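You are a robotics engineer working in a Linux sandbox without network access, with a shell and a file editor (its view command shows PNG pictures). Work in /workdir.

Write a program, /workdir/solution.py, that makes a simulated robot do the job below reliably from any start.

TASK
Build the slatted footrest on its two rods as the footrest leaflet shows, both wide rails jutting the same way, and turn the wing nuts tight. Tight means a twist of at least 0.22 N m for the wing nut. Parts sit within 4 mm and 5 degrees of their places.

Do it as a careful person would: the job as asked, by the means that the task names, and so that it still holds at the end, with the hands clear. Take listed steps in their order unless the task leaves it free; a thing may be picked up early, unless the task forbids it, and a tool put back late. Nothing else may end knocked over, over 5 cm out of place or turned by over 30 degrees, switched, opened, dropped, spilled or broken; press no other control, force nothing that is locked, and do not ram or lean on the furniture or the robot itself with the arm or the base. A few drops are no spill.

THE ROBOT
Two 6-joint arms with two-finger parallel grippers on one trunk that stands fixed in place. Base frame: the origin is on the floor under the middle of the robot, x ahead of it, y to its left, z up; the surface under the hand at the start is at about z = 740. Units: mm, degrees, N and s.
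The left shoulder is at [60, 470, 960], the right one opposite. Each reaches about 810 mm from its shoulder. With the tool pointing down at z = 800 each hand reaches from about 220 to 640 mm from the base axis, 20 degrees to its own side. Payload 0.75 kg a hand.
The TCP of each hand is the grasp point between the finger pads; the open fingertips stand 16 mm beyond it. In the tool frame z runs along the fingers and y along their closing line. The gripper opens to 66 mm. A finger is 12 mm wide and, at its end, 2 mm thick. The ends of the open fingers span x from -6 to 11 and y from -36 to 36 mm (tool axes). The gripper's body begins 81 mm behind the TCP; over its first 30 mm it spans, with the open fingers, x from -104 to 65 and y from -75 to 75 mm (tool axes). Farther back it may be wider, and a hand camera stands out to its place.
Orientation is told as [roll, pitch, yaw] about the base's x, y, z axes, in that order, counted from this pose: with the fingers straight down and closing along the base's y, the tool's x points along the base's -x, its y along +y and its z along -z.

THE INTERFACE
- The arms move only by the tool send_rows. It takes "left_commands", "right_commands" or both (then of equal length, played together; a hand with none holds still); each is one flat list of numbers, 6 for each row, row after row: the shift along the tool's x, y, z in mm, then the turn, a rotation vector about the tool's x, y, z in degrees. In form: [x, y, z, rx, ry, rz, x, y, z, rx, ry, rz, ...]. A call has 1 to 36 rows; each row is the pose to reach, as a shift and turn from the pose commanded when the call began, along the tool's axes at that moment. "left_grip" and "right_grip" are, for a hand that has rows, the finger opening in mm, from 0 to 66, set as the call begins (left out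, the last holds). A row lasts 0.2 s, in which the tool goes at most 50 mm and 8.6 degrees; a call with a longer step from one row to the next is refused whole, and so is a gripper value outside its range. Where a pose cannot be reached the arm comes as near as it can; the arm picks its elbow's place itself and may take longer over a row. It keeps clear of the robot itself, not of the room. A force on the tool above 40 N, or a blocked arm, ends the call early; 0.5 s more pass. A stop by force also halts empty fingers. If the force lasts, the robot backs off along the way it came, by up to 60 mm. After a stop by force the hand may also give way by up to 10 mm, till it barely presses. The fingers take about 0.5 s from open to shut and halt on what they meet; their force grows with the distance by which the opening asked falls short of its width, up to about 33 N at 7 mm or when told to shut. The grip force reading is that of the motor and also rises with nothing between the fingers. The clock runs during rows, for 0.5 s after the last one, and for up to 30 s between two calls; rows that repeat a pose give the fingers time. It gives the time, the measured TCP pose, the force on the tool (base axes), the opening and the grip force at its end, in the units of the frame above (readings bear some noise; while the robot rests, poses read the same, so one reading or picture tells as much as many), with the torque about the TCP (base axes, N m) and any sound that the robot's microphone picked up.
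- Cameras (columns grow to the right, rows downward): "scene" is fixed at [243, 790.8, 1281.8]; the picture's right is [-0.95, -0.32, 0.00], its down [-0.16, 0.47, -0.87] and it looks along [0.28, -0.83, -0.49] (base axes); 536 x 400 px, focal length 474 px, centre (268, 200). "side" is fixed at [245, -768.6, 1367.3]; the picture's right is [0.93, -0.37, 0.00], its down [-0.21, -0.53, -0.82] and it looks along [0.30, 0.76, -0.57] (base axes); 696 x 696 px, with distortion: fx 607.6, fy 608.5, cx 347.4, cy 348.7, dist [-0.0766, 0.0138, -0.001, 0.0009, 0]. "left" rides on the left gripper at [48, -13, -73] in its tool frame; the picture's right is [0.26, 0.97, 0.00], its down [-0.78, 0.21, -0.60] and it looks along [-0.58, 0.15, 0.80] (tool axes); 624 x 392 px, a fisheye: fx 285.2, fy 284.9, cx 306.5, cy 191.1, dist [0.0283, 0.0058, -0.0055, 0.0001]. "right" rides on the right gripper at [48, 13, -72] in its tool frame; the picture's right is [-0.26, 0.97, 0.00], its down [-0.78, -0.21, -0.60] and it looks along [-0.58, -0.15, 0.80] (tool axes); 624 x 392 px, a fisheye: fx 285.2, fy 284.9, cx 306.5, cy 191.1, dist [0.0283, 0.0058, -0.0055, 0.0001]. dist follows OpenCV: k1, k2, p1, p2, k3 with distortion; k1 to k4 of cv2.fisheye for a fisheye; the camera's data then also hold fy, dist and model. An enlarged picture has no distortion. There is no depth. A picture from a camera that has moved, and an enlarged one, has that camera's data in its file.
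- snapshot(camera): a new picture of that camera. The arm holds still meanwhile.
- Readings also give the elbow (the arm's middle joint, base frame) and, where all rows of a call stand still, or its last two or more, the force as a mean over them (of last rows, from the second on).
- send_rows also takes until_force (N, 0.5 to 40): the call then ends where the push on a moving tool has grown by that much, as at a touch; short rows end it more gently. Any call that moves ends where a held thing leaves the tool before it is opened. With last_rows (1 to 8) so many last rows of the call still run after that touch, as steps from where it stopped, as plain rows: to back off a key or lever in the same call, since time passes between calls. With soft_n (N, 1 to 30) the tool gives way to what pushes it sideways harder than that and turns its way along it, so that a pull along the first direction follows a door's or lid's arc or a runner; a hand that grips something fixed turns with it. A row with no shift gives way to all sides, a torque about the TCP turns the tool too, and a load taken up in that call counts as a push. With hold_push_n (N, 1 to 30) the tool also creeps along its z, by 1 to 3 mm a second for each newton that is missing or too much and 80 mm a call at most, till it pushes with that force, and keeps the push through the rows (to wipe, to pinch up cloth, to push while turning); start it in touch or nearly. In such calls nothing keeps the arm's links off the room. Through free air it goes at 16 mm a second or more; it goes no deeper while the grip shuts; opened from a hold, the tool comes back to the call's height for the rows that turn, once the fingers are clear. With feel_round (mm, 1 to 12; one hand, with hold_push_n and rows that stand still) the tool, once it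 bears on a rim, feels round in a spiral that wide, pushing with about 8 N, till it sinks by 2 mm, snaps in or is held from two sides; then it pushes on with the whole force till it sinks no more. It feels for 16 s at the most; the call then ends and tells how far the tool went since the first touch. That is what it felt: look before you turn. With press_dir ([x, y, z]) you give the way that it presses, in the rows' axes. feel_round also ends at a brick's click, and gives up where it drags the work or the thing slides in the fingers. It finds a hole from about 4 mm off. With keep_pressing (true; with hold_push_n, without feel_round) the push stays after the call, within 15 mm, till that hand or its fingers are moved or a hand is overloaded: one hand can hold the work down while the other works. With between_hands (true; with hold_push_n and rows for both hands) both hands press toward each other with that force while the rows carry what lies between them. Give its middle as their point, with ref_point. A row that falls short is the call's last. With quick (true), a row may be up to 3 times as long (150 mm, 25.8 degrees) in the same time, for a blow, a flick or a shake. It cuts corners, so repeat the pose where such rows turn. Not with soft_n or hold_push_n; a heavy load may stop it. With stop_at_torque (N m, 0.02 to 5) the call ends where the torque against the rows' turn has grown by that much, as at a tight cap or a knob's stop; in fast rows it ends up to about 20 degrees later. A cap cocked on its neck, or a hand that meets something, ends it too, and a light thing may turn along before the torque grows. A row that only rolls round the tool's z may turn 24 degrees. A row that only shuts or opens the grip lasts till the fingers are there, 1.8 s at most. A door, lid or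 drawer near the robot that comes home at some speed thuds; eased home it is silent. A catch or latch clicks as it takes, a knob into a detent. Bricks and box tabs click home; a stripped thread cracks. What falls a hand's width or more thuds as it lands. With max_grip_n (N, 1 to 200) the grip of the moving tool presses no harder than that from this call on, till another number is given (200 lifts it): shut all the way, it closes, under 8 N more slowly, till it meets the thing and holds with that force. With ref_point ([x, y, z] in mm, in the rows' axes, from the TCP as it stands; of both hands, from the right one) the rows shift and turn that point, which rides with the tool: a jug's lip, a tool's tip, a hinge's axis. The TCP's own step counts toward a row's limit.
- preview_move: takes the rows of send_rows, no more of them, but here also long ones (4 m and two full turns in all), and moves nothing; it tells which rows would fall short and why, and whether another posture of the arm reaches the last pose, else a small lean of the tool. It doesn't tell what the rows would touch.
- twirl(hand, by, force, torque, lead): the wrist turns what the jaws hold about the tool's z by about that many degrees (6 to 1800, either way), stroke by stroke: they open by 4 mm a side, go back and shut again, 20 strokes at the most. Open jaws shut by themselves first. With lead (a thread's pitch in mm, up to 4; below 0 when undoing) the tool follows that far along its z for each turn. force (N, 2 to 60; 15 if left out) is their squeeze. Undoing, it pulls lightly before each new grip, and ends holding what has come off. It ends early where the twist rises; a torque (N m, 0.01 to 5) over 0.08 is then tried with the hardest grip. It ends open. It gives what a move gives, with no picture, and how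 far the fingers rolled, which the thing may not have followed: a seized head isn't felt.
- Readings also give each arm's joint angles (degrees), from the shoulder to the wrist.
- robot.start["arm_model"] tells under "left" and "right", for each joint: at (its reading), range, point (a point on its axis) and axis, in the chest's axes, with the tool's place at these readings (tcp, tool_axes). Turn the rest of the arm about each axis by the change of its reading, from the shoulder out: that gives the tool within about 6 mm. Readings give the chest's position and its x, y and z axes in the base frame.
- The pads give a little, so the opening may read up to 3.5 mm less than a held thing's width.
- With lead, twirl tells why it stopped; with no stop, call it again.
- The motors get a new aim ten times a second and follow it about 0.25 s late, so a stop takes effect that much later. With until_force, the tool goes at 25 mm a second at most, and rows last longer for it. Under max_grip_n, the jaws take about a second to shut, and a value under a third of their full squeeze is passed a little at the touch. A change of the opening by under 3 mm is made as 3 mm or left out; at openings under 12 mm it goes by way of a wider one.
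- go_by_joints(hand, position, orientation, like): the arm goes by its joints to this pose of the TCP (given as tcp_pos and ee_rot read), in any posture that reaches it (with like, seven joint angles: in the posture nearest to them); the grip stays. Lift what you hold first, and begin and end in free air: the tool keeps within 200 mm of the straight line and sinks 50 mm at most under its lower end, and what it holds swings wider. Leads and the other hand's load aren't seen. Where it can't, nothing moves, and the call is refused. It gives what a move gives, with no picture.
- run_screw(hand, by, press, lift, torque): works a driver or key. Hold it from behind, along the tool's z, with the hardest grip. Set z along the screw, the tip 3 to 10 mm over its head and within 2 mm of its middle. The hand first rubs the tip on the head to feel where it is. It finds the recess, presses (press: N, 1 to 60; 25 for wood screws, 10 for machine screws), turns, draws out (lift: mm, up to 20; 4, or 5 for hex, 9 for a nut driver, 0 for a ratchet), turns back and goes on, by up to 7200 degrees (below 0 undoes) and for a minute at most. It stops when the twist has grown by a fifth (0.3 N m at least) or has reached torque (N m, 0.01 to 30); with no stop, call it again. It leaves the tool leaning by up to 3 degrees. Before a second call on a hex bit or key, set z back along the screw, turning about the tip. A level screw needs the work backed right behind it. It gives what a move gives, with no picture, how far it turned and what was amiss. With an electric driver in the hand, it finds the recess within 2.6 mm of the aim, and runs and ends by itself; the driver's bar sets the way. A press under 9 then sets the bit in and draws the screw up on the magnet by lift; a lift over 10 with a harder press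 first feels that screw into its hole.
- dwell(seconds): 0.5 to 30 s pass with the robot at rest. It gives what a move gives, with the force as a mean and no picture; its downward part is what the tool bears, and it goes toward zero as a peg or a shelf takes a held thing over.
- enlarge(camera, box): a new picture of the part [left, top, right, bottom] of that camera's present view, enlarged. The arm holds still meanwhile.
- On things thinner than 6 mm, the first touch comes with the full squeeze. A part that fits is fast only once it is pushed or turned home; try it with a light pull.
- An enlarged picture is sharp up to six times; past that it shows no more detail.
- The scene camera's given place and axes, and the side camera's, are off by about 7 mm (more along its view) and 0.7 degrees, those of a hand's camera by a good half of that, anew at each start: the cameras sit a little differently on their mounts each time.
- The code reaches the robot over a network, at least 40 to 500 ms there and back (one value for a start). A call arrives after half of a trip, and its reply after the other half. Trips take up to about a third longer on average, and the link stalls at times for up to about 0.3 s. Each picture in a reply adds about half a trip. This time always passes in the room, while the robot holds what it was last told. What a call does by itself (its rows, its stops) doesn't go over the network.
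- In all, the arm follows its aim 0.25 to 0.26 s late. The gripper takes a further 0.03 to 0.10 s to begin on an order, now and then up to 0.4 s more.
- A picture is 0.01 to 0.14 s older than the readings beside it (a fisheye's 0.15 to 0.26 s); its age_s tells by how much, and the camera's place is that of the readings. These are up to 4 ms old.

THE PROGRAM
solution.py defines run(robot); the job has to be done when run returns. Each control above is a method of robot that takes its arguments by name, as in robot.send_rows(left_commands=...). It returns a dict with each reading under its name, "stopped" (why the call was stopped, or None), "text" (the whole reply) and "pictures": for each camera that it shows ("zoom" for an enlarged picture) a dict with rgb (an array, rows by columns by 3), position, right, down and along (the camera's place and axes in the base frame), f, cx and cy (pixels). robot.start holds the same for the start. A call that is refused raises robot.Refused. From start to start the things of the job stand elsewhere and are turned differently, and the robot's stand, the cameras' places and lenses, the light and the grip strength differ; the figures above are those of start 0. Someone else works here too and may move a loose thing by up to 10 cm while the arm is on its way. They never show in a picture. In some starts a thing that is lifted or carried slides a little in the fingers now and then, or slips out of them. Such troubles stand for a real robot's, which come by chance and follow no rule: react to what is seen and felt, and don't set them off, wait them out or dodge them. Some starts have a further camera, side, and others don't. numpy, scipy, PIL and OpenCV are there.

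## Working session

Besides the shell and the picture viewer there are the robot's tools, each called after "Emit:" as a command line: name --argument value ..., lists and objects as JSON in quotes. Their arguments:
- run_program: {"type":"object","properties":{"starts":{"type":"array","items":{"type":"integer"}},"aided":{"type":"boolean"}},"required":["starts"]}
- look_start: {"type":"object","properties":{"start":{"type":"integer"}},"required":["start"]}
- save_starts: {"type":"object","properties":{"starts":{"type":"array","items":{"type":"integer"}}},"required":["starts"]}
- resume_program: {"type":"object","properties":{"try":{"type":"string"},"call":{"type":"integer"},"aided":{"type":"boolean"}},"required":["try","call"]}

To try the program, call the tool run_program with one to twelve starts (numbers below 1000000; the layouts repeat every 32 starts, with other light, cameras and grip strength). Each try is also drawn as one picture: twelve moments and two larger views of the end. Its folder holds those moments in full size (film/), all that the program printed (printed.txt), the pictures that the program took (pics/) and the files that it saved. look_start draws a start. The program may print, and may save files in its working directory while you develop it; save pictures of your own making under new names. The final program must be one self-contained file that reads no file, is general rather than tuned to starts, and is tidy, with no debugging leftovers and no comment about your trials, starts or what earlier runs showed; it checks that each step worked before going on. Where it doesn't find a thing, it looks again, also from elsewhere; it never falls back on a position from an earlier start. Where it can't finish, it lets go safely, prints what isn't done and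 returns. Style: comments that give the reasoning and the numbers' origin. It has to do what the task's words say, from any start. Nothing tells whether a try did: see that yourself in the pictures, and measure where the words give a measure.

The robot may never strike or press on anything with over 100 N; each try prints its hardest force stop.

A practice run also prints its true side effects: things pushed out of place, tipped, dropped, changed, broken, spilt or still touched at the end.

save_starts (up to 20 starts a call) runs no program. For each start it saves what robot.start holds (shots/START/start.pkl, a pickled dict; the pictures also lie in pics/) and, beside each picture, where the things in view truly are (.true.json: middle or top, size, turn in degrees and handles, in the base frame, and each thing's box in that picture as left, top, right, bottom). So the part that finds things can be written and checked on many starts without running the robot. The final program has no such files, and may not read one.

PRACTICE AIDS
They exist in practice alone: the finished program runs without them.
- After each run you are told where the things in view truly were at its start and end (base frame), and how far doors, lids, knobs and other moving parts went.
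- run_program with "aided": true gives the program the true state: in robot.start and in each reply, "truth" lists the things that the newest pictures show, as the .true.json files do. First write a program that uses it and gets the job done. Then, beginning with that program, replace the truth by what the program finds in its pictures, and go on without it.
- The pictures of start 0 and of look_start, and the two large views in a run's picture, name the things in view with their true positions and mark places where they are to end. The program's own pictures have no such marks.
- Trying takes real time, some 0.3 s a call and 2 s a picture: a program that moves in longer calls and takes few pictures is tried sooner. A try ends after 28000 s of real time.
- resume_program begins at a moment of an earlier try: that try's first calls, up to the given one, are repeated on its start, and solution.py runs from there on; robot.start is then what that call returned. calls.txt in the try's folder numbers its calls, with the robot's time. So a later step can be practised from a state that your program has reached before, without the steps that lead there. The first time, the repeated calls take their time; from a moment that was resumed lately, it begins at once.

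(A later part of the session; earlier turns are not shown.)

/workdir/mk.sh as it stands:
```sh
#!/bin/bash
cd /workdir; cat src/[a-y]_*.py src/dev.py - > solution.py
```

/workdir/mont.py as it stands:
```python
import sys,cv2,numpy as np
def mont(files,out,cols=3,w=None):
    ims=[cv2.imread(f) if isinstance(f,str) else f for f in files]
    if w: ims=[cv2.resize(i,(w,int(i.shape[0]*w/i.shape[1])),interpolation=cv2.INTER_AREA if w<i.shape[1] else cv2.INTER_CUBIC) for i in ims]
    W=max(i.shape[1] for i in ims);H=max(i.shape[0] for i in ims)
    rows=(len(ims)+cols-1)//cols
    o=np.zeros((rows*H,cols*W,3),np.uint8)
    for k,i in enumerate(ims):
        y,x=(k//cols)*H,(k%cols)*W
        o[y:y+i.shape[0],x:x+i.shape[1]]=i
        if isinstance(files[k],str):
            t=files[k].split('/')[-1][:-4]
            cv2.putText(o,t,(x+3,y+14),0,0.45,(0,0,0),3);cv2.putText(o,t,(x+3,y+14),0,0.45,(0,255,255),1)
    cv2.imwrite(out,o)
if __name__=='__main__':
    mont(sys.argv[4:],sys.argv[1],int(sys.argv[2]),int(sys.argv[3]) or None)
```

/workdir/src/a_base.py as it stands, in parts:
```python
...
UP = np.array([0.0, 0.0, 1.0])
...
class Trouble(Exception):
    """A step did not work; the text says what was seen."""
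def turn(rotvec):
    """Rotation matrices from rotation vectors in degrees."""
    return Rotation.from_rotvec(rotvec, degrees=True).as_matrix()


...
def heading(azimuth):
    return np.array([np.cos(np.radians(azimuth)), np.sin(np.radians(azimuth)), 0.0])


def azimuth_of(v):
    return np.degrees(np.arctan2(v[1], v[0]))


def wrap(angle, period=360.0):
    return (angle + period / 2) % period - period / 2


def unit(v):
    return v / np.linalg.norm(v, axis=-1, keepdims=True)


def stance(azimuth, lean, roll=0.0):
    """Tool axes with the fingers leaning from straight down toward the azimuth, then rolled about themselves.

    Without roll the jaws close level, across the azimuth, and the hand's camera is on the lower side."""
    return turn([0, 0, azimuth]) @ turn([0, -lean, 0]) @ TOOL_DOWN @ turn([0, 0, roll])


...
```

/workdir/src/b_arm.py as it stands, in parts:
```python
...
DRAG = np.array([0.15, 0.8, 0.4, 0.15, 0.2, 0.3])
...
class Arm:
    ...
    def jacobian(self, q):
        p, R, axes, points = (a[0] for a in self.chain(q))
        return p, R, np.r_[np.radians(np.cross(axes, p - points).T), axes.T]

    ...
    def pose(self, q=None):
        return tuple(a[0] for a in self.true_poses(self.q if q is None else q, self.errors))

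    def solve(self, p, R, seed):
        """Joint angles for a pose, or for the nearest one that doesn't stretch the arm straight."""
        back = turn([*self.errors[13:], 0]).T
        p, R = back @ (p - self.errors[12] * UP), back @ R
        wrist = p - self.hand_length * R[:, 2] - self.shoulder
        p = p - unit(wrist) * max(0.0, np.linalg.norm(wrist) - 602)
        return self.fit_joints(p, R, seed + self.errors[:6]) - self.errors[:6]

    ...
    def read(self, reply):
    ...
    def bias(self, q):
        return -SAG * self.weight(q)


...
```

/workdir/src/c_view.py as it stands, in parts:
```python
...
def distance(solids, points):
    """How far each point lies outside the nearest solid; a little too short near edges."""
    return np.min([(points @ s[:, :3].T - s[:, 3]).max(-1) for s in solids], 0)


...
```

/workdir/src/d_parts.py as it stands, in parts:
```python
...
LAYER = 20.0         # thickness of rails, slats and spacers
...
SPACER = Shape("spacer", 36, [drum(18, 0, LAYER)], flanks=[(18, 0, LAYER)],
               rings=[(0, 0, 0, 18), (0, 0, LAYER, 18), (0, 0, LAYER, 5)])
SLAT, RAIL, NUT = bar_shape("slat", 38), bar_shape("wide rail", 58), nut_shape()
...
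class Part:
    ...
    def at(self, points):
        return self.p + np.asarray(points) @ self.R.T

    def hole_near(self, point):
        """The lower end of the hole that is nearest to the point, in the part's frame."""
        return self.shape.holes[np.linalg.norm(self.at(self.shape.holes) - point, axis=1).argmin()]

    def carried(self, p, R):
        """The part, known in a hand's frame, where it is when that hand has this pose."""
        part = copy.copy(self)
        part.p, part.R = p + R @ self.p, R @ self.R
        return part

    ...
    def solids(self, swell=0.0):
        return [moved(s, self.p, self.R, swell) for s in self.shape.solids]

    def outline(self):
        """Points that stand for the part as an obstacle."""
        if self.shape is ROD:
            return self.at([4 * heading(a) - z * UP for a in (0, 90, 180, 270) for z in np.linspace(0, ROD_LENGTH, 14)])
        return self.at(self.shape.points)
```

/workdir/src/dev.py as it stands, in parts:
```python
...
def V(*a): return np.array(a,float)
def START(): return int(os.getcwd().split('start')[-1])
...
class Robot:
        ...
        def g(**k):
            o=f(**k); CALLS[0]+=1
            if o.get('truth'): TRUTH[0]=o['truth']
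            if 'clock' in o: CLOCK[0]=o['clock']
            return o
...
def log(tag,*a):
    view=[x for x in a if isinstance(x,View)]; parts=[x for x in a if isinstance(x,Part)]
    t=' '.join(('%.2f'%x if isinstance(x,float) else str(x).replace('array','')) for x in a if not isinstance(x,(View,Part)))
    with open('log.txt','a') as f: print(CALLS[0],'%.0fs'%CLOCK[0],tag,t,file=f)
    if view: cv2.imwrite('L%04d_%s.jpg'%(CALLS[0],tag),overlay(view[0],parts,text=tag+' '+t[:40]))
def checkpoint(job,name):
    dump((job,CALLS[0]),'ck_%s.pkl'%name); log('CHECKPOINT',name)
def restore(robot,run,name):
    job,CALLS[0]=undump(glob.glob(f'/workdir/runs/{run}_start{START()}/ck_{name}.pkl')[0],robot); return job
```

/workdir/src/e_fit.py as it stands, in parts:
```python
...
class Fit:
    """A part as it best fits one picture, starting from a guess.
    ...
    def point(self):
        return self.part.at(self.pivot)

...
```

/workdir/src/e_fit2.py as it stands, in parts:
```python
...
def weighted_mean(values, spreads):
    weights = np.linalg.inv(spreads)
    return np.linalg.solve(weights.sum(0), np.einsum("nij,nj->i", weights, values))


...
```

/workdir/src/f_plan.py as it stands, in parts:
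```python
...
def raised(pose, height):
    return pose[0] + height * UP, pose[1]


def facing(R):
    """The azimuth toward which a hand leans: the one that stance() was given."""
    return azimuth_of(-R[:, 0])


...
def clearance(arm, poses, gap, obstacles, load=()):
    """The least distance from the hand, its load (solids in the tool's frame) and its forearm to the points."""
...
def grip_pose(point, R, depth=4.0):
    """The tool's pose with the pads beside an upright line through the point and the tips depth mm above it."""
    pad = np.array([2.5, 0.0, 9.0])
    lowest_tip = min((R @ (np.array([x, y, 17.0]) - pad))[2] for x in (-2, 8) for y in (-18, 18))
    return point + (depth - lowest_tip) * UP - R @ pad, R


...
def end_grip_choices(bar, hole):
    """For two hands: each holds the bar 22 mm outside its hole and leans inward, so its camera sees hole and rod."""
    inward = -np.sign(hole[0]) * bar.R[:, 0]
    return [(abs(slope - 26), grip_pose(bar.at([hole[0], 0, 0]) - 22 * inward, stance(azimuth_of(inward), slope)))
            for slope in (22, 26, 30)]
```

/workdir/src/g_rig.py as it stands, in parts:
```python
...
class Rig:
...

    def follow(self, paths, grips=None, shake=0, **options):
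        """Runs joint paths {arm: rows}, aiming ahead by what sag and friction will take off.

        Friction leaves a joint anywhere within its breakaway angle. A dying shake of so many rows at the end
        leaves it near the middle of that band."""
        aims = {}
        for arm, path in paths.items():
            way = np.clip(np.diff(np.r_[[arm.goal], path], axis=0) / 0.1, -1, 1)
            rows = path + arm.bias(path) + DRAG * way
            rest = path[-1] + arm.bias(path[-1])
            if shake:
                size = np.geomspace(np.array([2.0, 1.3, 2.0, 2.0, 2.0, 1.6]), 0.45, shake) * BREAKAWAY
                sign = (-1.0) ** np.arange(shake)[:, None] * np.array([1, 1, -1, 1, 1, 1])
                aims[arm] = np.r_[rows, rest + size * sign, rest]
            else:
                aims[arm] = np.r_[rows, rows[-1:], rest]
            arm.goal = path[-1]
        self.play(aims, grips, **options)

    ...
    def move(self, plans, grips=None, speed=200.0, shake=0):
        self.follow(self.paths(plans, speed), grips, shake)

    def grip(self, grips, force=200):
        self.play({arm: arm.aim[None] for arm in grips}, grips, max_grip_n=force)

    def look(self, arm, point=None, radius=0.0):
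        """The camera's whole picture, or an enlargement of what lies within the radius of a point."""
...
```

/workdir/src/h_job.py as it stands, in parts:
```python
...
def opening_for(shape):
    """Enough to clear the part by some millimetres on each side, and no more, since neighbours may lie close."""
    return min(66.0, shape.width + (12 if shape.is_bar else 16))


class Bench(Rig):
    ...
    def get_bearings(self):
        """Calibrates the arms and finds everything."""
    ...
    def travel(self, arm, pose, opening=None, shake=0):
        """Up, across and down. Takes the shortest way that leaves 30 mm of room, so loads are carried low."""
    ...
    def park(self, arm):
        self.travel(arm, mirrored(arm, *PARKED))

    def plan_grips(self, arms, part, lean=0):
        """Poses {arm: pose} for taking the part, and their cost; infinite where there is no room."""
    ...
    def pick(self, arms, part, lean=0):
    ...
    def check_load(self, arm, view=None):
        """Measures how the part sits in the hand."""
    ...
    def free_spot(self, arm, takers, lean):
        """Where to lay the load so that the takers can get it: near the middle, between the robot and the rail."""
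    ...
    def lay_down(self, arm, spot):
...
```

```bash
cd /workdir && cat > src/i_thread.py <<'EOF'


# ---------------------------------------------------------------------------------------------------------------
# Putting parts on the rods
# ---------------------------------------------------------------------------------------------------------------
SIGHTING_HEIGHT = 30.0   # from here the hand's camera sees the rod below the part that it holds


class Job(Bench):
    def hole(self, arm):
        """The lower end of the load's hole next to the hand, in the hand's frame."""
        return self.loads[arm].at(self.loads[arm].hole_near(np.zeros(3)))

    def over_rod(self, arm, height):
        """The pose in which the load is upright, with its hole that high above the tip of the arm's own rod."""
        load, tip = self.loads[arm], self.rods[arm].p
        if load.shape.is_bar:
            yaw = self.base.yaw + 180 * (abs(wrap(load.carried(*arm.pose()).yaw - self.base.yaw)) > 90)
        else:
            yaw = azimuth_of(tip - arm.shoulder) - facing(load.R.T)
        R = turn([0, 0, yaw]) @ load.R.T
        return tip + height * UP - R @ self.hole(arm), R

    def gap_to_rod(self, arm):
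        """From the rod's tip to the load's hole."""
        p, R = arm.pose()
        return p + R @ self.hole(arm) - self.rods[arm].p

    def sight_rods(self, arms):
        """Finds the rods' tips from two places. The same cameras see the loads, so their errors drop out."""
        across = self.over_rod(arms[0], 0)[1][:, 1]
        fits = {arm: [] for arm in arms}
        for aside in (-55 * np.sign(across[0]) * across, np.zeros(3)):
            poses = {arm: self.over_rod(arm, SIGHTING_HEIGHT) for arm in arms}
            self.move({arm: [(p + aside, R)] for arm, (p, R) in poses.items()}, speed=120, shake=6)
            for arm in arms:
                self.check_load(arm)
                view = self.look(arm, self.rods[arm].p - 20 * UP, 35)
                covers = self.loads[arm].carried(*view.tools[arm]).solids(1.0) + self.covers(self.rods[arm])
                fit = Fit(view, self.rods[arm], [4, 4, 3, 0, 0, 0], covers=covers)
                log('rod', fit.support, fit.point - self.rods[arm].p, np.sqrt(np.diag(fit.spread))[:3], view, fit.part)
                fits[arm].append(fit)
        for arm in arms:
            if min(fit.support for fit in fits[arm]) < 0.45:
                raise Trouble(f"the {arm.side} rod is not where it was")
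            # The rod's apparent width is a poor measure of its distance, so little is believed along each ray.
            rays = [unit(fit.point - fit.view.eye) for fit in fits[arm]]
            spreads = [fit.spread[:3, :3] + 0.02 * np.eye(3) + 25 * np.outer(ray, ray) for fit, ray in zip(fits[arm], rays)]
            tip = weighted_mean([fit.point for fit in fits[arm]], spreads)
            log('tip', tip, tip - self.rods[arm].p, [tip - fit.point for fit in fits[arm]])
            self.rods[arm].p = tip

    def nudge(self, arm, shift):
        """Joint rows that shift the load's hole sideways by the two wrist joints, which have the finest steps."""
        p, R, J = arm.jacobian(arm.q + arm.errors[:6])
        J = J[:3] + np.radians(np.cross(J[3:].T, R @ self.hole(arm)).T)
        q = arm.q.copy()
        q[3:5] += np.linalg.solve(J[:2, 3:5].T @ J[:2, 3:5] + 0.3 * np.eye(2), J[:2, 3:5].T @ shift[:2])
        return q
EOF
python3 - <<'EOF'
s=open('/workdir/src/g_rig.py').read()
s=s.replace('''    def follow(self, paths, grips=None, shake=0, **options):''','''    def follow(self, paths, grips=None, shake=0, joints=1, **options):''')
s=s.replace("rest + size * sign, rest]","rest + size * sign * joints, rest]")
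s=s.replace("rows = path + arm.bias(path) + DRAG * way","rows = path + arm.bias(path) + DRAG * way * joints")
open('/workdir/src/g_rig.py','w').write(s)
EOF
cat >> src/dev.py <<'EOF'
def become(job,cls):
    job.__class__=cls; return job
def tr(name,near):
    c=[t for t in TRUTH[0] or [] if t['name']==name]
    return min(c,key=lambda t:np.linalg.norm(V(*t['centre'])-near)) if c else None
EOF
cat > /tmp/r3.py <<'EOF'
def run(robot):
    m=become(restore(Robot(robot),'018','spacers'),Job); L,R=m.arms
    rng=np.random.default_rng(START())
    for a in (R,L):
        m.travel(a,raised(m.over_rod(a,45),0))
        for k in range(7):
            if k in(0,3): m.sight_rods([a])
            Rt=m.over_rod(a,0)[1]; fw=heading(facing(Rt)); sd=np.cross(UP,fw)
            off=[(0,0),(1.5,0),(-1.5,0),(0,0),(0,1.5),(0,-1.5),(2.5,0)][k]; d=off[0]*fw+off[1]*sd
            p,Rr=m.over_rod(a,4); m.move({a:[(p+d,Rr)]},speed=60,shake=12); g=[m.gap_to_rod(a)-d]
            for it in range(3):
                if np.linalg.norm(g[-1][:2])<0.35: break
                m.follow({a:m.nudge(a,-g[-1])[None]},shake=8,joints=V(0,0,0,1,1,0)); g.append(m.gap_to_rod(a)-d)
            v=m.look(a,m.rods[a].p,45); t=tr('round spacer',m.rods[a].p); b=tr('rail with two rods',m.rods[a].p)
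            g0=m.gap_to_rod(a); q0=a.q.copy()
            q=a.q.copy(); a.goal=q.copy(); step=np.degrees((g0[2]+10)/np.linalg.norm((m.rods[a].p-a.shoulder)[:2]))
            m.follow({a:q+np.linspace(0,step,8)[1:,None]*V(0,1,0,0,0,0)},joints=V(0,1,0,0,0,0))
            g1=m.gap_to_rod(a)
            log('TRY',a.side,off,'nudges',[round(float(np.linalg.norm(x[:2])),2) for x in g],'at',V(g0@fw,g0@sd,g0[2]),'->',V(g1@fw,g1@sd,g1[2]),'dq',a.q-q0,'true',t and t['centre'],b and (b['centre'],b['yaw']),'g0',g0)
            m.move({a:[m.over_rod(a,SIGHTING_HEIGHT if k==2 else 14)]},speed=60)
        m.move({a:[m.over_rod(a,45)]}); m.park(a)
EOF
./mk.sh < /tmp/r3.py
```

```text
(no output)
```

Emit:
resume_program --try "018_start0" --call 66 --aided true

```text
start 0: the program ran to its end; ended at 399 s after 117 calls; force stops 0; side effects: foot spacer1 is still touched; foot spacer4 is still touched; picture: runs/020_start0/film.png
truly, at the start (base frame, mm): round spacer middle [457.0, 208.0, 750.0], turned 80.0 degrees; round spacer middle [542.0, 327.0, 750.0], turned 96.0 degrees; footrest slat middle [517.0, -174.0, 750.0], turned 177.0 degrees; round spacer middle [650.0, 166.0, 750.0], turned 105.0 degrees; round spacer middle [537.0, 258.0, 750.0], turned 115.0 degrees; footrest slat middle [679.0, -246.0, 750.0], turned -177.0 degrees; round spacer middle [678.0, 258.0, 750.0], turned 101.0 degrees; round spacer middle [664.0, 348.0, 750.0], turned 115.0 degrees; wide beech rail middle [593.0, -362.0, 750.0], turned -178.0 degrees; wing nut middle [349.0, 209.0, 752.0], turned 120.0 degrees; wing nut middle [468.0, 355.0, 752.0], turned 92.0 degrees; rail with two rods middle [557.0, 30.0, 817.0], turned -90.0 degrees; locking peg middle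 [469.0, 526.0, 760.0], turned 90.0 degrees; peg rest middle [472.0, 550.0, 750.0], turned -90.0 degrees; locking peg middle [469.0, 574.0, 760.0], turned 90.0 degrees
truly, at the end (base frame, mm): round spacer middle [323.0, -382.0, 946.0], turned 22.0 degrees; round spacer middle [542.0, 327.0, 750.0], turned 96.0 degrees; footrest slat middle [517.0, -174.0, 750.0], turned 177.0 degrees; round spacer middle [650.0, 166.0, 750.0], turned 105.0 degrees; round spacer middle [321.0, 380.0, 941.0], turned 91.0 degrees; footrest slat middle [679.0, -246.0, 750.0], turned -177.0 degrees; round spacer middle [678.0, 258.0, 750.0], turned 101.0 degrees; round spacer middle [664.0, 348.0, 750.0], turned 115.0 degrees; wide beech rail middle [593.0, -362.0, 750.0], turned -178.0 degrees; wing nut middle [349.0, 209.0, 752.0], turned 120.0 degrees; wing nut middle [468.0, 355.0, 752.0], turned 92.0 degrees; locking peg middle [469.0, 526.0, 760.0], turned 90.0 degrees; locking peg middle [469.0, 574.0, 760.0], turned 90.0 degrees; peg rest middle [472.0, 550.0, 750.0], turned -90.0 degrees; tote side middle [541.0, 580.0, 788.0], turned -90.0 degrees; short board stand middle [567.0, 580.0, 758.0], turned 0.0 degrees
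```

```bash
cd /workdir && cat runs/020_start0/log.txt | cut -c1-300; python3 mont.py v/a.png 4 400 $(ls runs/020_start0/L*rod.jpg | head -8)
```

```text
69 138s load spacer 0.96 [ 0.02  0.01 -0.04] [-0.06  0.07 -0.  ] up [-0.  0.  1.]
70 138s rod 0.88 [-0.15  0.39  1.45] [1.68 0.11 1.45]
72 142s load spacer 0.95 [-0.    0.01  0.  ] [ 0.07 -0.    0.  ] up [0. 0. 1.]
73 142s rod 0.84 [0.05 0.48 0.88] [1.09 0.58 1.38]
73 142s tip [551.57 -79.47 896.07] [-0.2   0.36  1.34] [([-0.05, -0.03, -0.1 ]), ([-0.24, -0.12,  0.46])]
78 156s TRY right (0, 0) nudges [0.58, 0.39, 0.17] at [ 0.09 -0.14  3.51] -> [-0.5  -0.19 -6.97] dq [ 0.    0.99 -0.02 -0.02 -0.15 -0.  ] true [546.0, -80.0, 909.0] ([557.0, 30.0, 817.0], -90.0) g0 [ 0.16 -0.06  3.51]
85 174s TRY right (1.5, 0) nudges [1.87, 0.63, 1.0, 1.01] at [ 2.17 -0.76  6.32] -> [ 0.13 -0.73 -7.31] dq [ 0.    1.2   0.03 -0.01  0.14  0.09] true [548.0, -80.0, 911.0] ([557.0, 30.0, 817.0], -90.0) g0 [2.17 0.75 6.32]
92 192s TRY right (-1.5, 0) nudges [0.65, 0.47, 0.36, 0.58] at [-1.1  -0.42  2.54] -> [-1.58  0.65 -5.03] dq [ 0.08  0.78 -0.15  0.08  0.07  0.  ] true [545.0, -82.0, 907.0] ([557.0, 30.0, 817.0], -90.0) g0 [-0.6  -1.01  2.54]
95 196s load spacer 0.95 [-0.01 -0.01  0.01] [-0.11 -0.1  -0.  ] up [0. 0. 1.]
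96 196s rod 0.88 [-0.87 -0.6   0.04] [1.71 0.14 1.43]
98 201s load spacer 0.95 [-0.    0.01 -0.02] [0.02 0.02 0.  ] up [0.01 0.01 1.  ]
99 201s rod 0.86 [-0.65 -0.61 -0.02] [1.09 0.56 1.37]
99 201s tip [550.93 -80.07 895.97] [-0.63 -0.6  -0.1 ] [([ 0.24, -0.  , -0.15]), ([ 0.01,  0.  , -0.08])]
105 218s TRY right (0, 0) nudges [1.01, 0.37, 0.61, 0.25] at [ 0.06 -0.24  7.04] -> [-1.21  0.14 -5.55] dq [ 0.06  1.12  0.08 -0.09 -0.12 -0.  ] true [546.0, -81.0, 912.0] ([557.0, 29.0, 817.0], -90.0) g0 [ 0.2  -0.15  7.04]
112 236s TRY right (0, 1.5) nudges [1.11, 0.57, 0.55, 0.81] at [-0.7   1.09  7.21] -> [-1.87  0.68 -4.89] dq [-0.01  1.22 -0.24 -0.1   0.25  0.11] true [544.0, -81.0, 912.0] ([557.0, 29.0, 817.0], -90.0) g0 [-1.22  0.42  7.21]
119 254s TRY right (0, -1.5) nudges [1.12, 0.55, 0.43, 0.46] at [ 0.44 -1.64  7.12] -> [-0.68 -0.3  -7.6 ] dq [ 0.05  1.3   0.16  0.28 -0.34 -0.28] true [547.0, -82.0, 912.0] ([556.0, 29.0, 817.0], -90.0) g0 [ 1.36 -1.01  7.12]
125 268s TRY right (2.5, 0) nudges [1.74, 0.71, 0.11] at [2.6  0.03 5.42] -> [ 0.79  0.13 -7.3 ] dq [ 0.02  1.12  0.05 -0.02  0.08  0.  ] true [547.0, -79.0, 910.0] ([556.0, 29.0, 817.0], -90.0) g0 [2.02 1.64 5.42]
131 282s load spacer 0.89 [-0.09  0.06 -0.18] [-0.04  0.28  0.  ] up [ 0.01 -0.    1.  ]
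132 282s rod 0.79 [-1.08 -0.47  1.41] [1.59 0.24 1.49]
134 286s load spacer 0.88 [ 0.01 -0.01 -0.02] [0.01 0.03 0.  ] up [-0. -0.  1.]
135 286s rod 0.81 [-1.13 -0.08  1.58] [1.07 0.46 1.47]
135 286s tip [551.55 141.05 895.3 ] [-0.48 -0.36  0.77] [([ 0.6 ,  0.11, -0.63]), ([ 0.65, -0.29, -0.81])]
138 295s TRY left (0, 0) nudges [0.33] at [-0.22  0.25  3.  ] -> [-1.51  0.41 -8.1 ] dq [-0.01  1.07  0.01 -0.02 -0.01 -0.03] true [546.0, 139.0, 908.0] ([556.0, 29.0, 817.0], -90.0) g0 [-0.04  0.33  3.  ]
145 312s TRY left (1.5, 0) nudges [0.51, 0.59, 0.49, 0.23] at [ 1.71 -0.1   4.29] -> [ 2.02  0.11 -0.25] dq [-0.01  0.6  -0.27 -0.04  0.11 -0.03] true [549.0, 137.0, 909.0] ([556.0, 29.0, 817.0], -90.0) g0 [ 1.37 -1.03  4.29]
150 324s TRY left (-1.5, 0) nudges [0.76, 0.34] at [-1.84 -0.05  0.81] -> [-2.44 -0.11 -7.67] dq [ 0.02  0.86 -0.03 -0.05 -0.08 -0.06] true [546.0, 139.0, 906.0] ([556.0, 29.0, 817.0], -90.0) g0 [-1.55  0.98  0.81]
153 329s load spacer 0.87 [ 1.49 -0.99 -0.04] [ 0.28 -0.16 -0.  ] up [ 0.   -0.01  1.  ]
154 329s rod 0.79 [-0.83 -0.27  1.01] [1.59 0.23 1.5 ]
156 334s load spacer 0.88 [ 0.05 -0.03 -0.04] [-0.06 -0.01  0.  ] up [-0.  0.  1.]
157 334s rod 0.83 [-0.47  0.44  0.94] [1.1  0.46 1.45]
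157 334s tip [552.21 141.01 894.84] [ 0.66 -0.04 -0.46] [([ 1.49,  0.23, -1.47]), ([ 1.13, -0.48, -1.39])]
162 348s TRY left (0, 0) nudges [1.23, 0.85, 0.02] at [ 0.01 -0.02  2.45] -> [-0.8   0.18 -7.86] dq [ 0.03  1.    0.03 -0.19 -0.16  0.09] true [546.0, 139.0, 907.0] ([556.0, 29.0, 817.0], -90.0) g0 [-0.01 -0.02  2.45]
167 360s TRY left (0, 1.5) nudges [2.21, 0.23] at [-0.22  1.57  2.71] -> [-1.22  1.03 -7.52] dq [ 0.03  1.03 -0.07  0.09  0.02 -0.19] true [547.0, 140.0, 907.0] ([556.0, 29.0, 817.0], -90.0) g0 [0.69 1.43 2.71]
173 375s TRY left (0, -1.5) nudges [1.08, 1.03, 0.29] at [-0.26 -1.37  6.04] -> [-1.71 -0.46 -7.42] dq [-0.08  1.29  0.05 -0.02 -0.09  0.08] true [546.0, 138.0, 906.0] ([556.0, 29.0, 817.0], -90.0) g0 [-0.97 -0.99  6.04]
180 392s TRY left (2.5, 0) nudges [0.99, 0.9, 0.75, 1.12] at [ 1.38 -0.03  3.12] -> [-1.23  0.1  -8.53] dq [-0.01  0.98  0.2  -0.02  0.12 -0.03] true [548.0, 138.0, 903.0] ([557.0, 29.0, 817.0], -90.0) g0 [ 1.13 -0.79  3.12]
```

View /workdir/v/a.png

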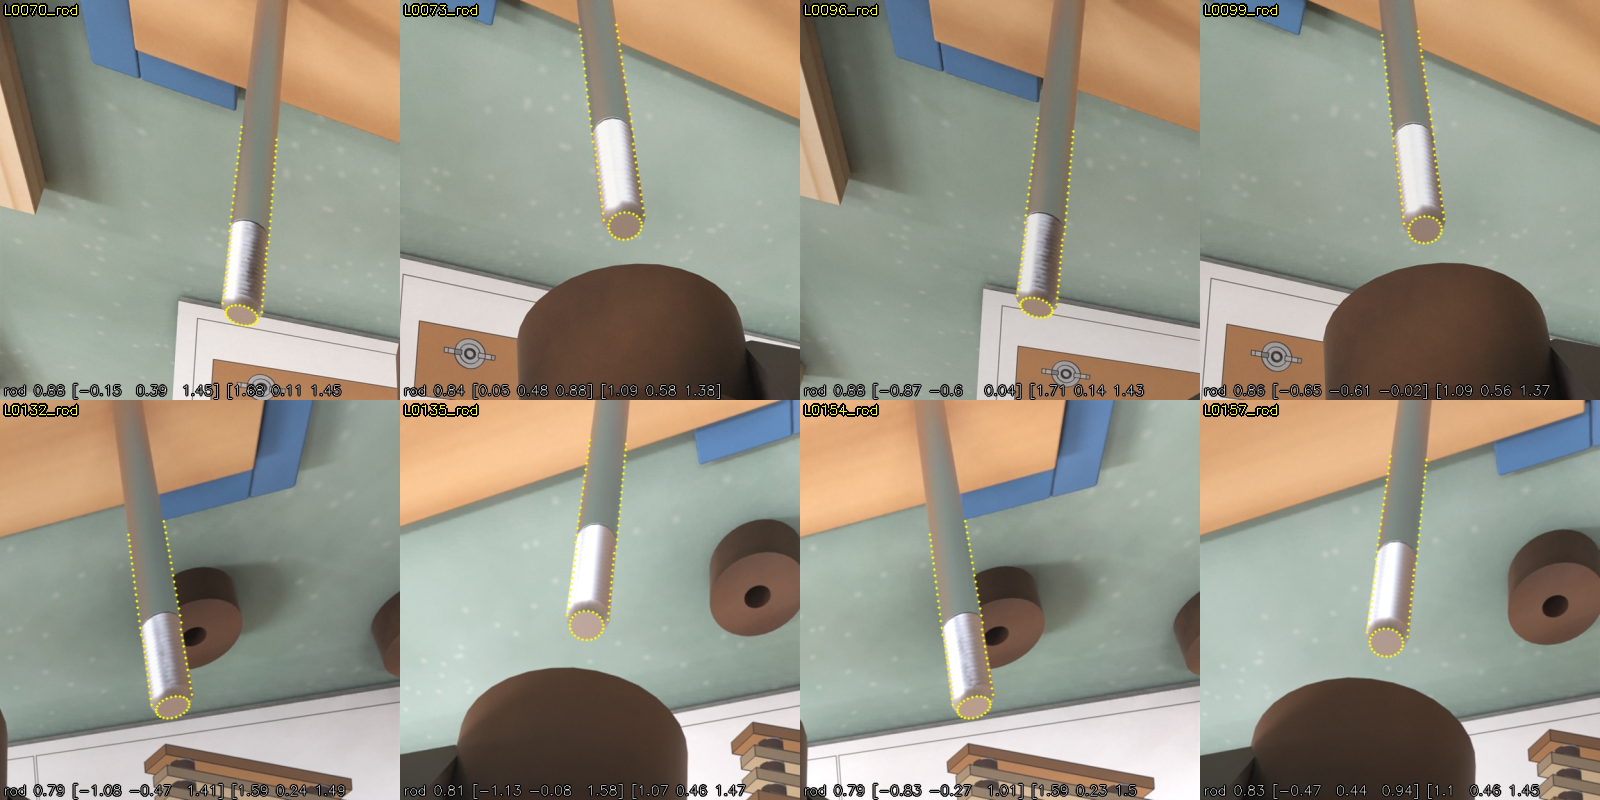

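```bash
cd /workdir && python3 - <<'EOF'
s=open('src/i_thread.py').read()
a=s.index('    def nudge(')
s=s[:a]+'''    def plunge(self, arms, depth):
        """Lowers by the shoulders alone. Friction holds the other joints, so the holes stay where they were set."""
        paths = {}
        for arm in arms:
            lever = np.linalg.norm((self.rods[arm].p - arm.shoulder)[:2])
            angles = np.linspace(0, np.degrees((self.gap_to_rod(arm)[2] + depth) / lever), 8)[1:]
            arm.goal = arm.q.copy()
            paths[arm] = arm.q + angles[:, None] * np.eye(6)[1]
        self.follow(paths)

    def thread(self, arms):
        """Gets the rods into the load's holes. The chamfer of a rod catches a hole from 2 mm off."""
        for _ in range(4):
            self.sight_rods(arms)
            waiting = list(arms)
            for _ in range(2):
                for _ in range(4):
                    self.move({arm: [self.over_rod(arm, 4 if arm in waiting else -8)] for arm in arms}, speed=60, shake=12)
                    gaps = np.array([self.gap_to_rod(arm) for arm in waiting])
                    log('set', gaps)
                    if np.linalg.norm(gaps[:, :2], axis=1).max() < 1.3:
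                        break
                self.plunge(waiting, 10)
                log('plunged', [self.gap_to_rod(arm) for arm in arms])
                waiting = [arm for arm in arms if self.gap_to_rod(arm)[2] > -3.5]
                if not waiting:
                    return
                self.move({arm: [self.over_rod(arm, 8 if arm in waiting else -8)] for arm in arms}, speed=60)
            self.move({arm: [self.over_rod(arm, SIGHTING_HEIGHT)] for arm in arms}, speed=60)
        raise Trouble(f"the {self.loads[arms[0]].shape.name} did not go on")

    def top_of(self, arm):
        """The height of the stack on this arm's rod."""
        rod = self.rods[arm].p
        layers = [part for part in self.mounted if np.linalg.norm((part.at(part.hole_near(rod)) - rod)[:2]) < 30]
        return self.base.p[2] + LAYER * (1 + len(layers))

    def carry_to_rods(self, arms):
        poses = {arm: self.over_rod(arm, SIGHTING_HEIGHT) for arm in arms}
        if len(arms) == 1:
            self.travel(arms[0], poses[arms[0]])
        else:
            here = {arm: arm.pose(arm.goal) for arm in arms}
            self.move({arm: [raised(here[arm], p[2] - here[arm][0][2]), (p - 55 * heading(0), R)]
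                       for arm, (p, R) in poses.items()}, speed=120)

    def slide_down(self, arms):
        """Takes the load down the rods until it rests or the hand nears a rod's tip, and lets go."""
        shape = self.loads[arms[0]].shape
        seat = max(self.top_of(arm) - self.rods[arm].p[2] for arm in arms) - 2
        obstacles = np.concatenate([rod.outline() for rod in self.rods.values()])
        for height in np.arange(seat, -10, 4):
            if all(clearance(arm, [self.over_rod(arm, height)], shape.width, obstacles) > 8 for arm in arms):
                break
        self.move({arm: [self.over_rod(arm, height)] for arm in arms}, speed=40)
        log('slid', height, seat, [self.gap_to_rod(arm) for arm in arms], [arm.force for arm in arms])
        above = {arm: self.over_rod(arm, 15) for arm in arms}
        part = self.loads[arms[0]].carried(*above[arms[0]])
        part.p[2] = self.top_of(arms[0])
        self.loads.clear()
        self.grip({arm: min(66, shape.width + 16) for arm in arms})
        self.move({arm: [pose] for arm, pose in above.items()}, speed=100)
        return part

    def look_at_stack(self, arm, point, radius):
        """A picture from where the whole of the arm's rod shows."""
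        outward = azimuth_of(self.rods[arm].p - arm.shoulder)
        self.travel(arm, (self.rods[arm].p - 80 * heading(outward) + 45 * UP, stance(outward, 10)))
        return self.look(arm, point, radius)

    def check_mounted(self, arms, part):
        for arm in arms:
            pivot = part.hole_near(self.rods[arm].p) + LAYER * UP
            view = self.look_at_stack(arm, part.at(pivot), 55)
            fit = Fit(view, part, [2, 2, 3, 0, 0, 0], pivot, 55, self.covers())
            log('mounted', fit.support, fit.point - part.at(pivot), view, fit.part)
            if fit.support < 0.6 or abs(fit.point[2] - part.at(pivot)[2]) > 4:
                raise Trouble(f"the {part.shape.name} is not down on the {arm.side} rod")
        self.mounted.append(part)

    def fetch(self, shape, arms):
        """Gets a part of this kind into these hands; through a spot between the arms where they can't reach it."""
        lean = {SPACER: 30, NUT: 6 if arms == [self.left] else 15}.get(shape, 22)
        parts = [part for part in self.loose if part.shape is shape]
        if not parts:
            raise Trouble(f"no {shape.name} was found")
        giver = self.right if shape.is_bar else self.left
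        costs = {part: self.plan_grips([giver], part, lean)[1] for part in parts}
        # Spacers close to the rail go first: the growing stack would bar the way to them.
        part = min(parts, key=lambda part: (costs[part] == np.inf, costs[part] if shape is not SPACER else
                                            distance(self.base.solids(), part.p) - costs[part]))
        if arms != [giver]:
            self.pick([giver], part, 6 if shape is NUT else lean)
            part = self.lay_down(giver, self.free_spot(giver, arms, lean))
            if giver not in arms:
                self.park(giver)
        self.pick(arms, part, lean)

    def mount(self, shape, arms):
        self.fetch(shape, arms)
        self.carry_to_rods(arms)
        self.thread(arms)
        self.check_mounted(arms, self.slide_down(arms))
        for arm in arms:
            self.park(arm)
'''
open('src/i_thread.py','w').write(s)
s=open('src/g_rig.py').read()
s=s.replace("shake=0, joints=1, **options","shake=0, **options").replace(" * sign * joints"," * sign").replace("DRAG * way * joints","DRAG * way")
open('src/g_rig.py','w').write(s)
s=open('src/h_job.py').read()
s=s.replace("shape.width + (12 if shape.is_bar else 16)","shape.width + (10 if shape.is_bar else 16)")
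open('src/h_job.py','w').write(s)
s=open('src/f_plan.py').read()
s=s.replace('''    return [(abs(slope - 26), grip_pose(bar.at([hole[0], 0, 0]) - 22 * inward, stance(azimuth_of(inward), slope)))
            for slope in (22, 26, 30)]''','''    return [(30 - slope, grip_pose(bar.at([hole[0], 0, 0]) - 22 * inward, stance(azimuth_of(inward), slope)))
            for slope in (26, 30)]''')
open('src/f_plan.py','w').write(s)
EOF
cat > /tmp/r4.py <<'EOF'
def run(robot):
    m=Job(Robot(robot)); L,R=m.arms
    m.get_bearings(); checkpoint(m,'survey')
    try:
        for k,bar in enumerate((SLAT,SLAT,RAIL)):
            m.mount(SPACER,[L]); m.mount(SPACER,[R]); checkpoint(m,'sp%d'%k)
            m.mount(bar,[L,R]); checkpoint(m,'bar%d'%k)
    except Trouble as t: print('Trouble',t); log('Trouble',str(t))
EOF
./mk.sh < /tmp/r4.py
```

```text
(no output)
```

Emit:
run_program --starts '[0,1,2,9,12,13]'

```text
start 0: the program ran to its end; ended at 835 s after 389 calls; force stops 0; side effects: foot rail is still touched; picture: runs/021_start0/film.png
truly, at the start (base frame, mm): round spacer middle [457.0, 208.0, 750.0], turned 80.0 degrees; round spacer middle [542.0, 327.0, 750.0], turned 96.0 degrees; footrest slat middle [517.0, -174.0, 750.0], turned 177.0 degrees; round spacer middle [650.0, 166.0, 750.0], turned 105.0 degrees; round spacer middle [537.0, 258.0, 750.0], turned 115.0 degrees; footrest slat middle [679.0, -246.0, 750.0], turned -177.0 degrees; round spacer middle [678.0, 258.0, 750.0], turned 101.0 degrees; round spacer middle [664.0, 348.0, 750.0], turned 115.0 degrees; wide beech rail middle [593.0, -362.0, 750.0], turned -178.0 degrees; wing nut middle [349.0, 209.0, 752.0], turned 120.0 degrees; wing nut middle [468.0, 355.0,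 752.0], turned 92.0 degrees; rail with two rods middle [557.0, 30.0, 817.0], turned -90.0 degrees; locking peg middle [469.0, 526.0, 760.0], turned 90.0 degrees; peg rest middle [472.0, 550.0, 750.0], turned -90.0 degrees; locking peg middle [469.0, 574.0, 760.0], turned 90.0 degrees
truly, at the end (base frame, mm): round spacer middle [546.0, -81.0, 770.0], turned 63.0 degrees; round spacer middle [547.0, 139.0, 850.0], turned 80.0 degrees; footrest slat middle [546.0, 29.0, 790.0], turned -90.0 degrees; round spacer middle [547.0, 140.0, 770.0], turned 123.0 degrees; round spacer middle [546.0, 139.0, 810.0], turned 81.0 degrees; footrest slat middle [546.0, 29.0, 830.0], turned -90.0 degrees; round spacer middle [546.0, -80.0, 810.0], turned 40.0 degrees; round spacer middle [546.0, -80.0, 850.0], turned 58.0 degrees; wide beech rail middle [554.0, 31.0, 932.0], turned -90.0 degrees; wing nut middle [349.0, 209.0, 752.0], turned 120.0 degrees; wing nut middle [468.0, 355.0, 752.0], turned 92.0 degrees; rail with two rods middle [556.0, 30.0, 817.0], turned -90.0 degrees; footrest leaflet middle [813.0, 93.0, 873.0], turned -90.0 degrees; locking peg middle [469.0, 526.0, 760.0], turned 90.0 degrees; peg rest middle [472.0, 550.0, 750.0], turned -90.0 degrees; tote side middle [541.0, 580.0, 788.0], turned -90.0 degrees
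Trouble the left rod is not where it was

start 1: the program ran to its end; ended at 296 s after 167 calls; force stops 0; side effects: none; picture: runs/021_start1/film.png
truly, at the start (base frame, mm): round spacer middle [518.0, 249.0, 750.0], turned 129.0 degrees; round spacer middle [435.0, 330.0, 750.0], turned 127.0 degrees; footrest slat middle [569.0, -186.0, 750.0], turned -177.0 degrees; round spacer middle [676.0, 124.0, 750.0], turned 76.0 degrees; round spacer middle [607.0, 342.0, 750.0], turned 89.0 degrees; footrest slat middle [582.0, -253.0, 750.0], turned 180.0 degrees; round spacer middle [702.0, 201.0, 750.0], turned 81.0 degrees; round spacer middle [594.0, 277.0, 750.0], turned 121.0 degrees; wide beech rail middle [546.0, -350.0, 750.0], turned -173.0 degrees; wing nut middle [403.0, 211.0, 752.0], turned 98.0 degrees; wing nut middle [530.0, 374.0, 752.0], turned 129.0 degrees; locking peg middle [469.0, 526.0, 760.0], turned 90.0 degrees; rail with two rods middle [557.0, 30.0, 817.0], turned -90.0 degrees; peg rest middle [472.0, 550.0, 750.0], turned -90.0 degrees; tote side middle [541.0, 580.0, 788.0], turned -90.0 degrees; locking peg middle [469.0, 574.0, 760.0], turned 90.0 degrees
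truly, at the end (base frame, mm): round spacer middle [547.0, 140.0, 770.0], turned 127.0 degrees; round spacer middle [435.0, 330.0, 750.0], turned 127.0 degrees; footrest slat middle [569.0, -186.0, 750.0], turned -177.0 degrees; round spacer middle [548.0, -80.0, 770.0], turned 49.0 degrees; round spacer middle [607.0, 342.0, 750.0], turned 89.0 degrees; footrest slat middle [547.0, 31.0, 790.0], turned -90.0 degrees; round spacer middle [665.0, 166.0, 750.0], turned 91.0 degrees; round spacer middle [546.0, 140.0, 810.0], turned 100.0 degrees; wide beech rail middle [546.0, -350.0, 750.0], turned -173.0 degrees; wing nut middle [403.0, 211.0, 752.0], turned 98.0 degrees; wing nut middle [530.0, 374.0, 752.0], turned 129.0 degrees; rail with two rods middle [557.0, 30.0, 817.0], turned -90.0 degrees; footrest leaflet middle [841.0, 0.0, 873.0], turned -90.0 degrees; tote side middle [593.0, 580.0, 788.0], turned -90.0 degrees; short board stand middle [567.0, 580.0, 758.0], turned 0.0 degrees; locking peg middle [469.0, 526.0, 760.0], turned 90.0 degrees
Trouble the spacer is not where it was seen

start 2: the program ran to its end; ended at 419 s after 203 calls; force stops 0; side effects: none; picture: runs/021_start2/film.png
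truly, at the start (base frame, mm): round spacer middle [641.0, 113.0, 750.0], turned 56.0 degrees; round spacer middle [515.0, 290.0, 750.0], turned 61.0 degrees; footrest slat middle [545.0, -189.0, 750.0], turned 176.0 degrees; round spacer middle [658.0, 188.0, 750.0], turned 73.0 degrees; round spacer middle [590.0, 250.0, 750.0], turned 89.0 degrees; footrest slat middle [516.0, -274.0, 750.0], turned 179.0 degrees; round spacer middle [692.0, 262.0, 750.0], turned 88.0 degrees; round spacer middle [586.0, 346.0, 750.0], turned 112.0 degrees; wide beech rail middle [562.0, -356.0, 750.0], turned 174.0 degrees; wing nut middle [472.0, 173.0, 752.0], turned 123.0 degrees; wing nut middle [395.0, 264.0, 752.0], turned 139.0 degrees; rail with two rods middle [557.0, 30.0, 817.0], turned -90.0 degrees; locking peg middle [469.0, 575.0, 760.0], turned 90.0 degrees; tote side middle [541.0, 580.0, 788.0], turned -90.0 degrees; locking peg middle [469.0, 526.0, 760.0], turned 90.0 degrees; peg rest middle [472.0, 550.0, 750.0], turned -90.0 degrees
truly, at the end (base frame, mm): round spacer middle [547.0, 139.0, 770.0], turned 65.0 degrees; round spacer middle [546.0, -80.0, 810.0], turned 14.0 degrees; footrest slat middle [546.0, 29.0, 790.0], turned -90.0 degrees; round spacer middle [547.0, 140.0, 810.0], turned 67.0 degrees; round spacer middle [546.0, -79.0, 770.0], turned 38.0 degrees; footrest slat middle [516.0, -274.0, 750.0], turned 179.0 degrees; round spacer middle [692.0, 262.0, 750.0], turned 88.0 degrees; round spacer middle [586.0, 346.0, 750.0], turned 112.0 degrees; wide beech rail middle [562.0, -356.0, 750.0], turned 174.0 degrees; wing nut middle [472.0, 173.0, 752.0], turned 123.0 degrees; wing nut middle [395.0, 264.0, 752.0], turned 139.0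 degrees; locking peg middle [469.0, 526.0, 760.0], turned 90.0 degrees; peg rest middle [472.0, 550.0, 750.0], turned -90.0 degrees; locking peg middle [469.0, 575.0, 760.0], turned 90.0 degrees; tote side middle [541.0, 580.0, 788.0], turned -90.0 degrees; tote side middle [593.0, 580.0, 788.0], turned -90.0 degrees
Trouble no slat was found

start 9: the program ran to its end; ended at 131 s after 77 calls; force stops 0; side effects: none; picture: runs/021_start9/film.png
truly, at the start (base frame, mm): round spacer middle [527.0, 252.0, 750.0], turned 88.0 degrees; round spacer middle [449.0, 252.0, 750.0], turned 106.0 degrees; footrest slat middle [582.0, -185.0, 750.0], turned 180.0 degrees; round spacer middle [702.0, 166.0, 750.0], turned 76.0 degrees; round spacer middle [611.0, 299.0, 750.0], turned 93.0 degrees; footrest slat middle [592.0, -256.0, 750.0], turned 176.0 degrees; round spacer middle [719.0, 245.0, 750.0], turned 86.0 degrees; round spacer middle [627.0, 369.0, 750.0], turned 85.0 degrees; wide beech rail middle [598.0, -339.0, 750.0], turned 178.0 degrees; wing nut middle [388.0, 160.0, 752.0], turned 133.0 degrees; wing nut middle [485.0, 338.0, 752.0], turned 96.0 degrees; rail with two rods middle [557.0, 30.0, 817.0], turned -90.0 degrees; locking peg middle [469.0, 526.0, 760.0], turned 90.0 degrees; peg rest middle [472.0, 550.0, 750.0], turned -90.0 degrees; locking peg middle [469.0, 574.0, 760.0], turned 90.0 degrees
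truly, at the end (base frame, mm): round spacer middle [547.0, 140.0, 770.0], turned 78.0 degrees; round spacer middle [469.0, -73.0, 750.0], turned 75.0 degrees; footrest slat middle [582.0, -185.0, 750.0], turned 180.0 degrees; round spacer middle [702.0, 166.0, 750.0], turned 76.0 degrees; round spacer middle [611.0, 299.0, 750.0], turned 93.0 degrees; footrest slat middle [592.0, -256.0, 750.0], turned 176.0 degrees; round spacer middle [719.0, 245.0, 750.0], turned 86.0 degrees; round spacer middle [627.0, 369.0, 750.0], turned 85.0 degrees; wide beech rail middle [598.0, -339.0, 750.0], turned 178.0 degrees; wing nut middle [388.0, 160.0, 752.0], turned 133.0 degrees; wing nut middle [485.0, 338.0, 752.0], turned 96.0 degrees; rail with two rods middle [557.0, 30.0, 817.0], turned -90.0 degrees; footrest leaflet middle [841.0, 0.0, 873.0], turned -90.0 degrees
Trouble the spacer is not where it was seen

start 12: the program ran to its end; ended at 321 s after 169 calls; force stops 0; side effects: none; picture: runs/021_start12/film.png
truly, at the start (base frame, mm): round spacer middle [541.0, 253.0, 750.0], turned 73.0 degrees; round spacer middle [501.0, 342.0, 750.0], turned 81.0 degrees; footrest slat middle [590.0, -192.0, 750.0], turned 180.0 degrees; round spacer middle [631.0, 120.0, 750.0], turned 123.0 degrees; round spacer middle [607.0, 315.0, 750.0], turned 110.0 degrees; footrest slat middle [568.0, -255.0, 750.0], turned -178.0 degrees; round spacer middle [643.0, 234.0, 750.0], turned 110.0 degrees; round spacer middle [729.0, 337.0, 750.0], turned 107.0 degrees; wide beech rail middle [443.0, -331.0, 750.0], turned -178.0 degrees; wing nut middle [460.0, 176.0, 752.0], turned 138.0 degrees; wing nut middle [440.0, 242.0, 752.0], turned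 143.0 degrees; locking peg middle [469.0, 574.0, 760.0], turned 90.0 degrees; locking peg middle [469.0, 526.0, 760.0], turned 90.0 degrees; peg rest middle [472.0, 550.0, 750.0], turned -90.0 degrees; tote side middle [541.0, 580.0, 788.0], turned -90.0 degrees; short board stand middle [567.0, 580.0, 758.0], turned 0.0 degrees
truly, at the end (base frame, mm): round spacer middle [548.0, 140.0, 810.0], turned 66.0 degrees; round spacer middle [501.0, 342.0, 750.0], turned 81.0 degrees; footrest slat middle [548.0, 30.0, 790.0], turned -90.0 degrees; round spacer middle [547.0, 140.0, 770.0], turned 125.0 degrees; round spacer middle [572.0, 355.0, 750.0], turned 111.0 degrees; footrest slat middle [568.0, -255.0, 750.0], turned -178.0 degrees; round spacer middle [548.0, -79.0, 770.0], turned 63.0 degrees; round spacer middle [729.0, 337.0, 750.0], turned 107.0 degrees; wide beech rail middle [443.0, -331.0, 750.0], turned -178.0 degrees; wing nut middle [460.0, 176.0, 752.0], turned 138.0 degrees; wing nut middle [440.0, 242.0, 752.0], turned 143.0 degrees; locking peg middle [469.0, 526.0, 760.0], turned 90.0 degrees; tote side middle [593.0, 580.0, 788.0], turned -90.0 degrees; short board stand middle [567.0, 580.0, 758.0], turned 0.0 degrees; peg rest middle [472.0, 550.0, 750.0], turned -90.0 degrees; tote side middle [541.0, 580.0, 788.0], turned -90.0 degrees
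Trouble the jaws shut to 0.0 mm on the spacer

start 13: the program ran to its end; ended at 330 s after 186 calls; force stops 0; side effects: foot spacer4 is still touched; picture: runs/021_start13/film.png
truly, at the start (base frame, mm): round spacer middle [507.0, 253.0, 750.0], turned 77.0 degrees; round spacer middle [511.0, 319.0, 750.0], turned 129.0 degrees; footrest slat middle [558.0, -183.0, 750.0], turned 177.0 degrees; round spacer middle [665.0, 179.0, 750.0], turned 88.0 degrees; round spacer middle [611.0, 288.0, 750.0], turned 107.0 degrees; footrest slat middle [562.0, -256.0, 750.0], turned -177.0 degrees; round spacer middle [628.0, 122.0, 750.0], turned 72.0 degrees; round spacer middle [734.0, 325.0, 750.0], turned 117.0 degrees; wide beech rail middle [624.0, -340.0, 750.0], turned -176.0 degrees; wing nut middle [441.0, 144.0, 752.0], turned 101.0 degrees; wing nut middle [342.0, 292.0, 752.0], turned 102.0 degrees; locking peg middle [469.0, 526.0, 760.0], turned 90.0 degrees; rail with two rods middle [557.0, 30.0, 817.0], turned -90.0 degrees; peg rest middle [472.0, 550.0, 750.0], turned -90.0 degrees; locking peg middle [469.0, 575.0, 760.0], turned 90.0 degrees
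truly, at the end (base frame, mm): round spacer middle [547.0, -80.0, 770.0], turned 0.0 degrees; round spacer middle [511.0, 319.0, 750.0], turned 129.0 degrees; footrest slat middle [547.0, 30.0, 790.0], turned -90.0 degrees; round spacer middle [546.0, 141.0, 810.0], turned 80.0 degrees; round spacer middle [512.0, -36.0, 926.0], turned 62.0 degrees; footrest slat middle [562.0, -256.0, 750.0], turned -177.0 degrees; round spacer middle [546.0, 140.0, 770.0], turned 79.0 degrees; round spacer middle [734.0, 325.0, 750.0], turned 117.0 degrees; wide beech rail middle [624.0, -340.0, 750.0], turned -176.0 degrees; wing nut middle [441.0, 144.0, 752.0], turned 101.0 degrees; wing nut middle [342.0, 292.0, 752.0], turned 102.0 degrees; rail with two rods middle [557.0, 30.0, 817.0], turned -90.0 degrees; locking peg middle [469.0, 526.0, 760.0], turned 90.0 degrees; peg rest middle [472.0, 550.0, 750.0], turned -90.0 degrees; locking peg middle [469.0, 575.0, 760.0], turned 90.0 degrees; tote side middle [541.0, 580.0, 788.0], turned -90.0 degrees
Trouble the spacer does not sit in the right hand as it should
```

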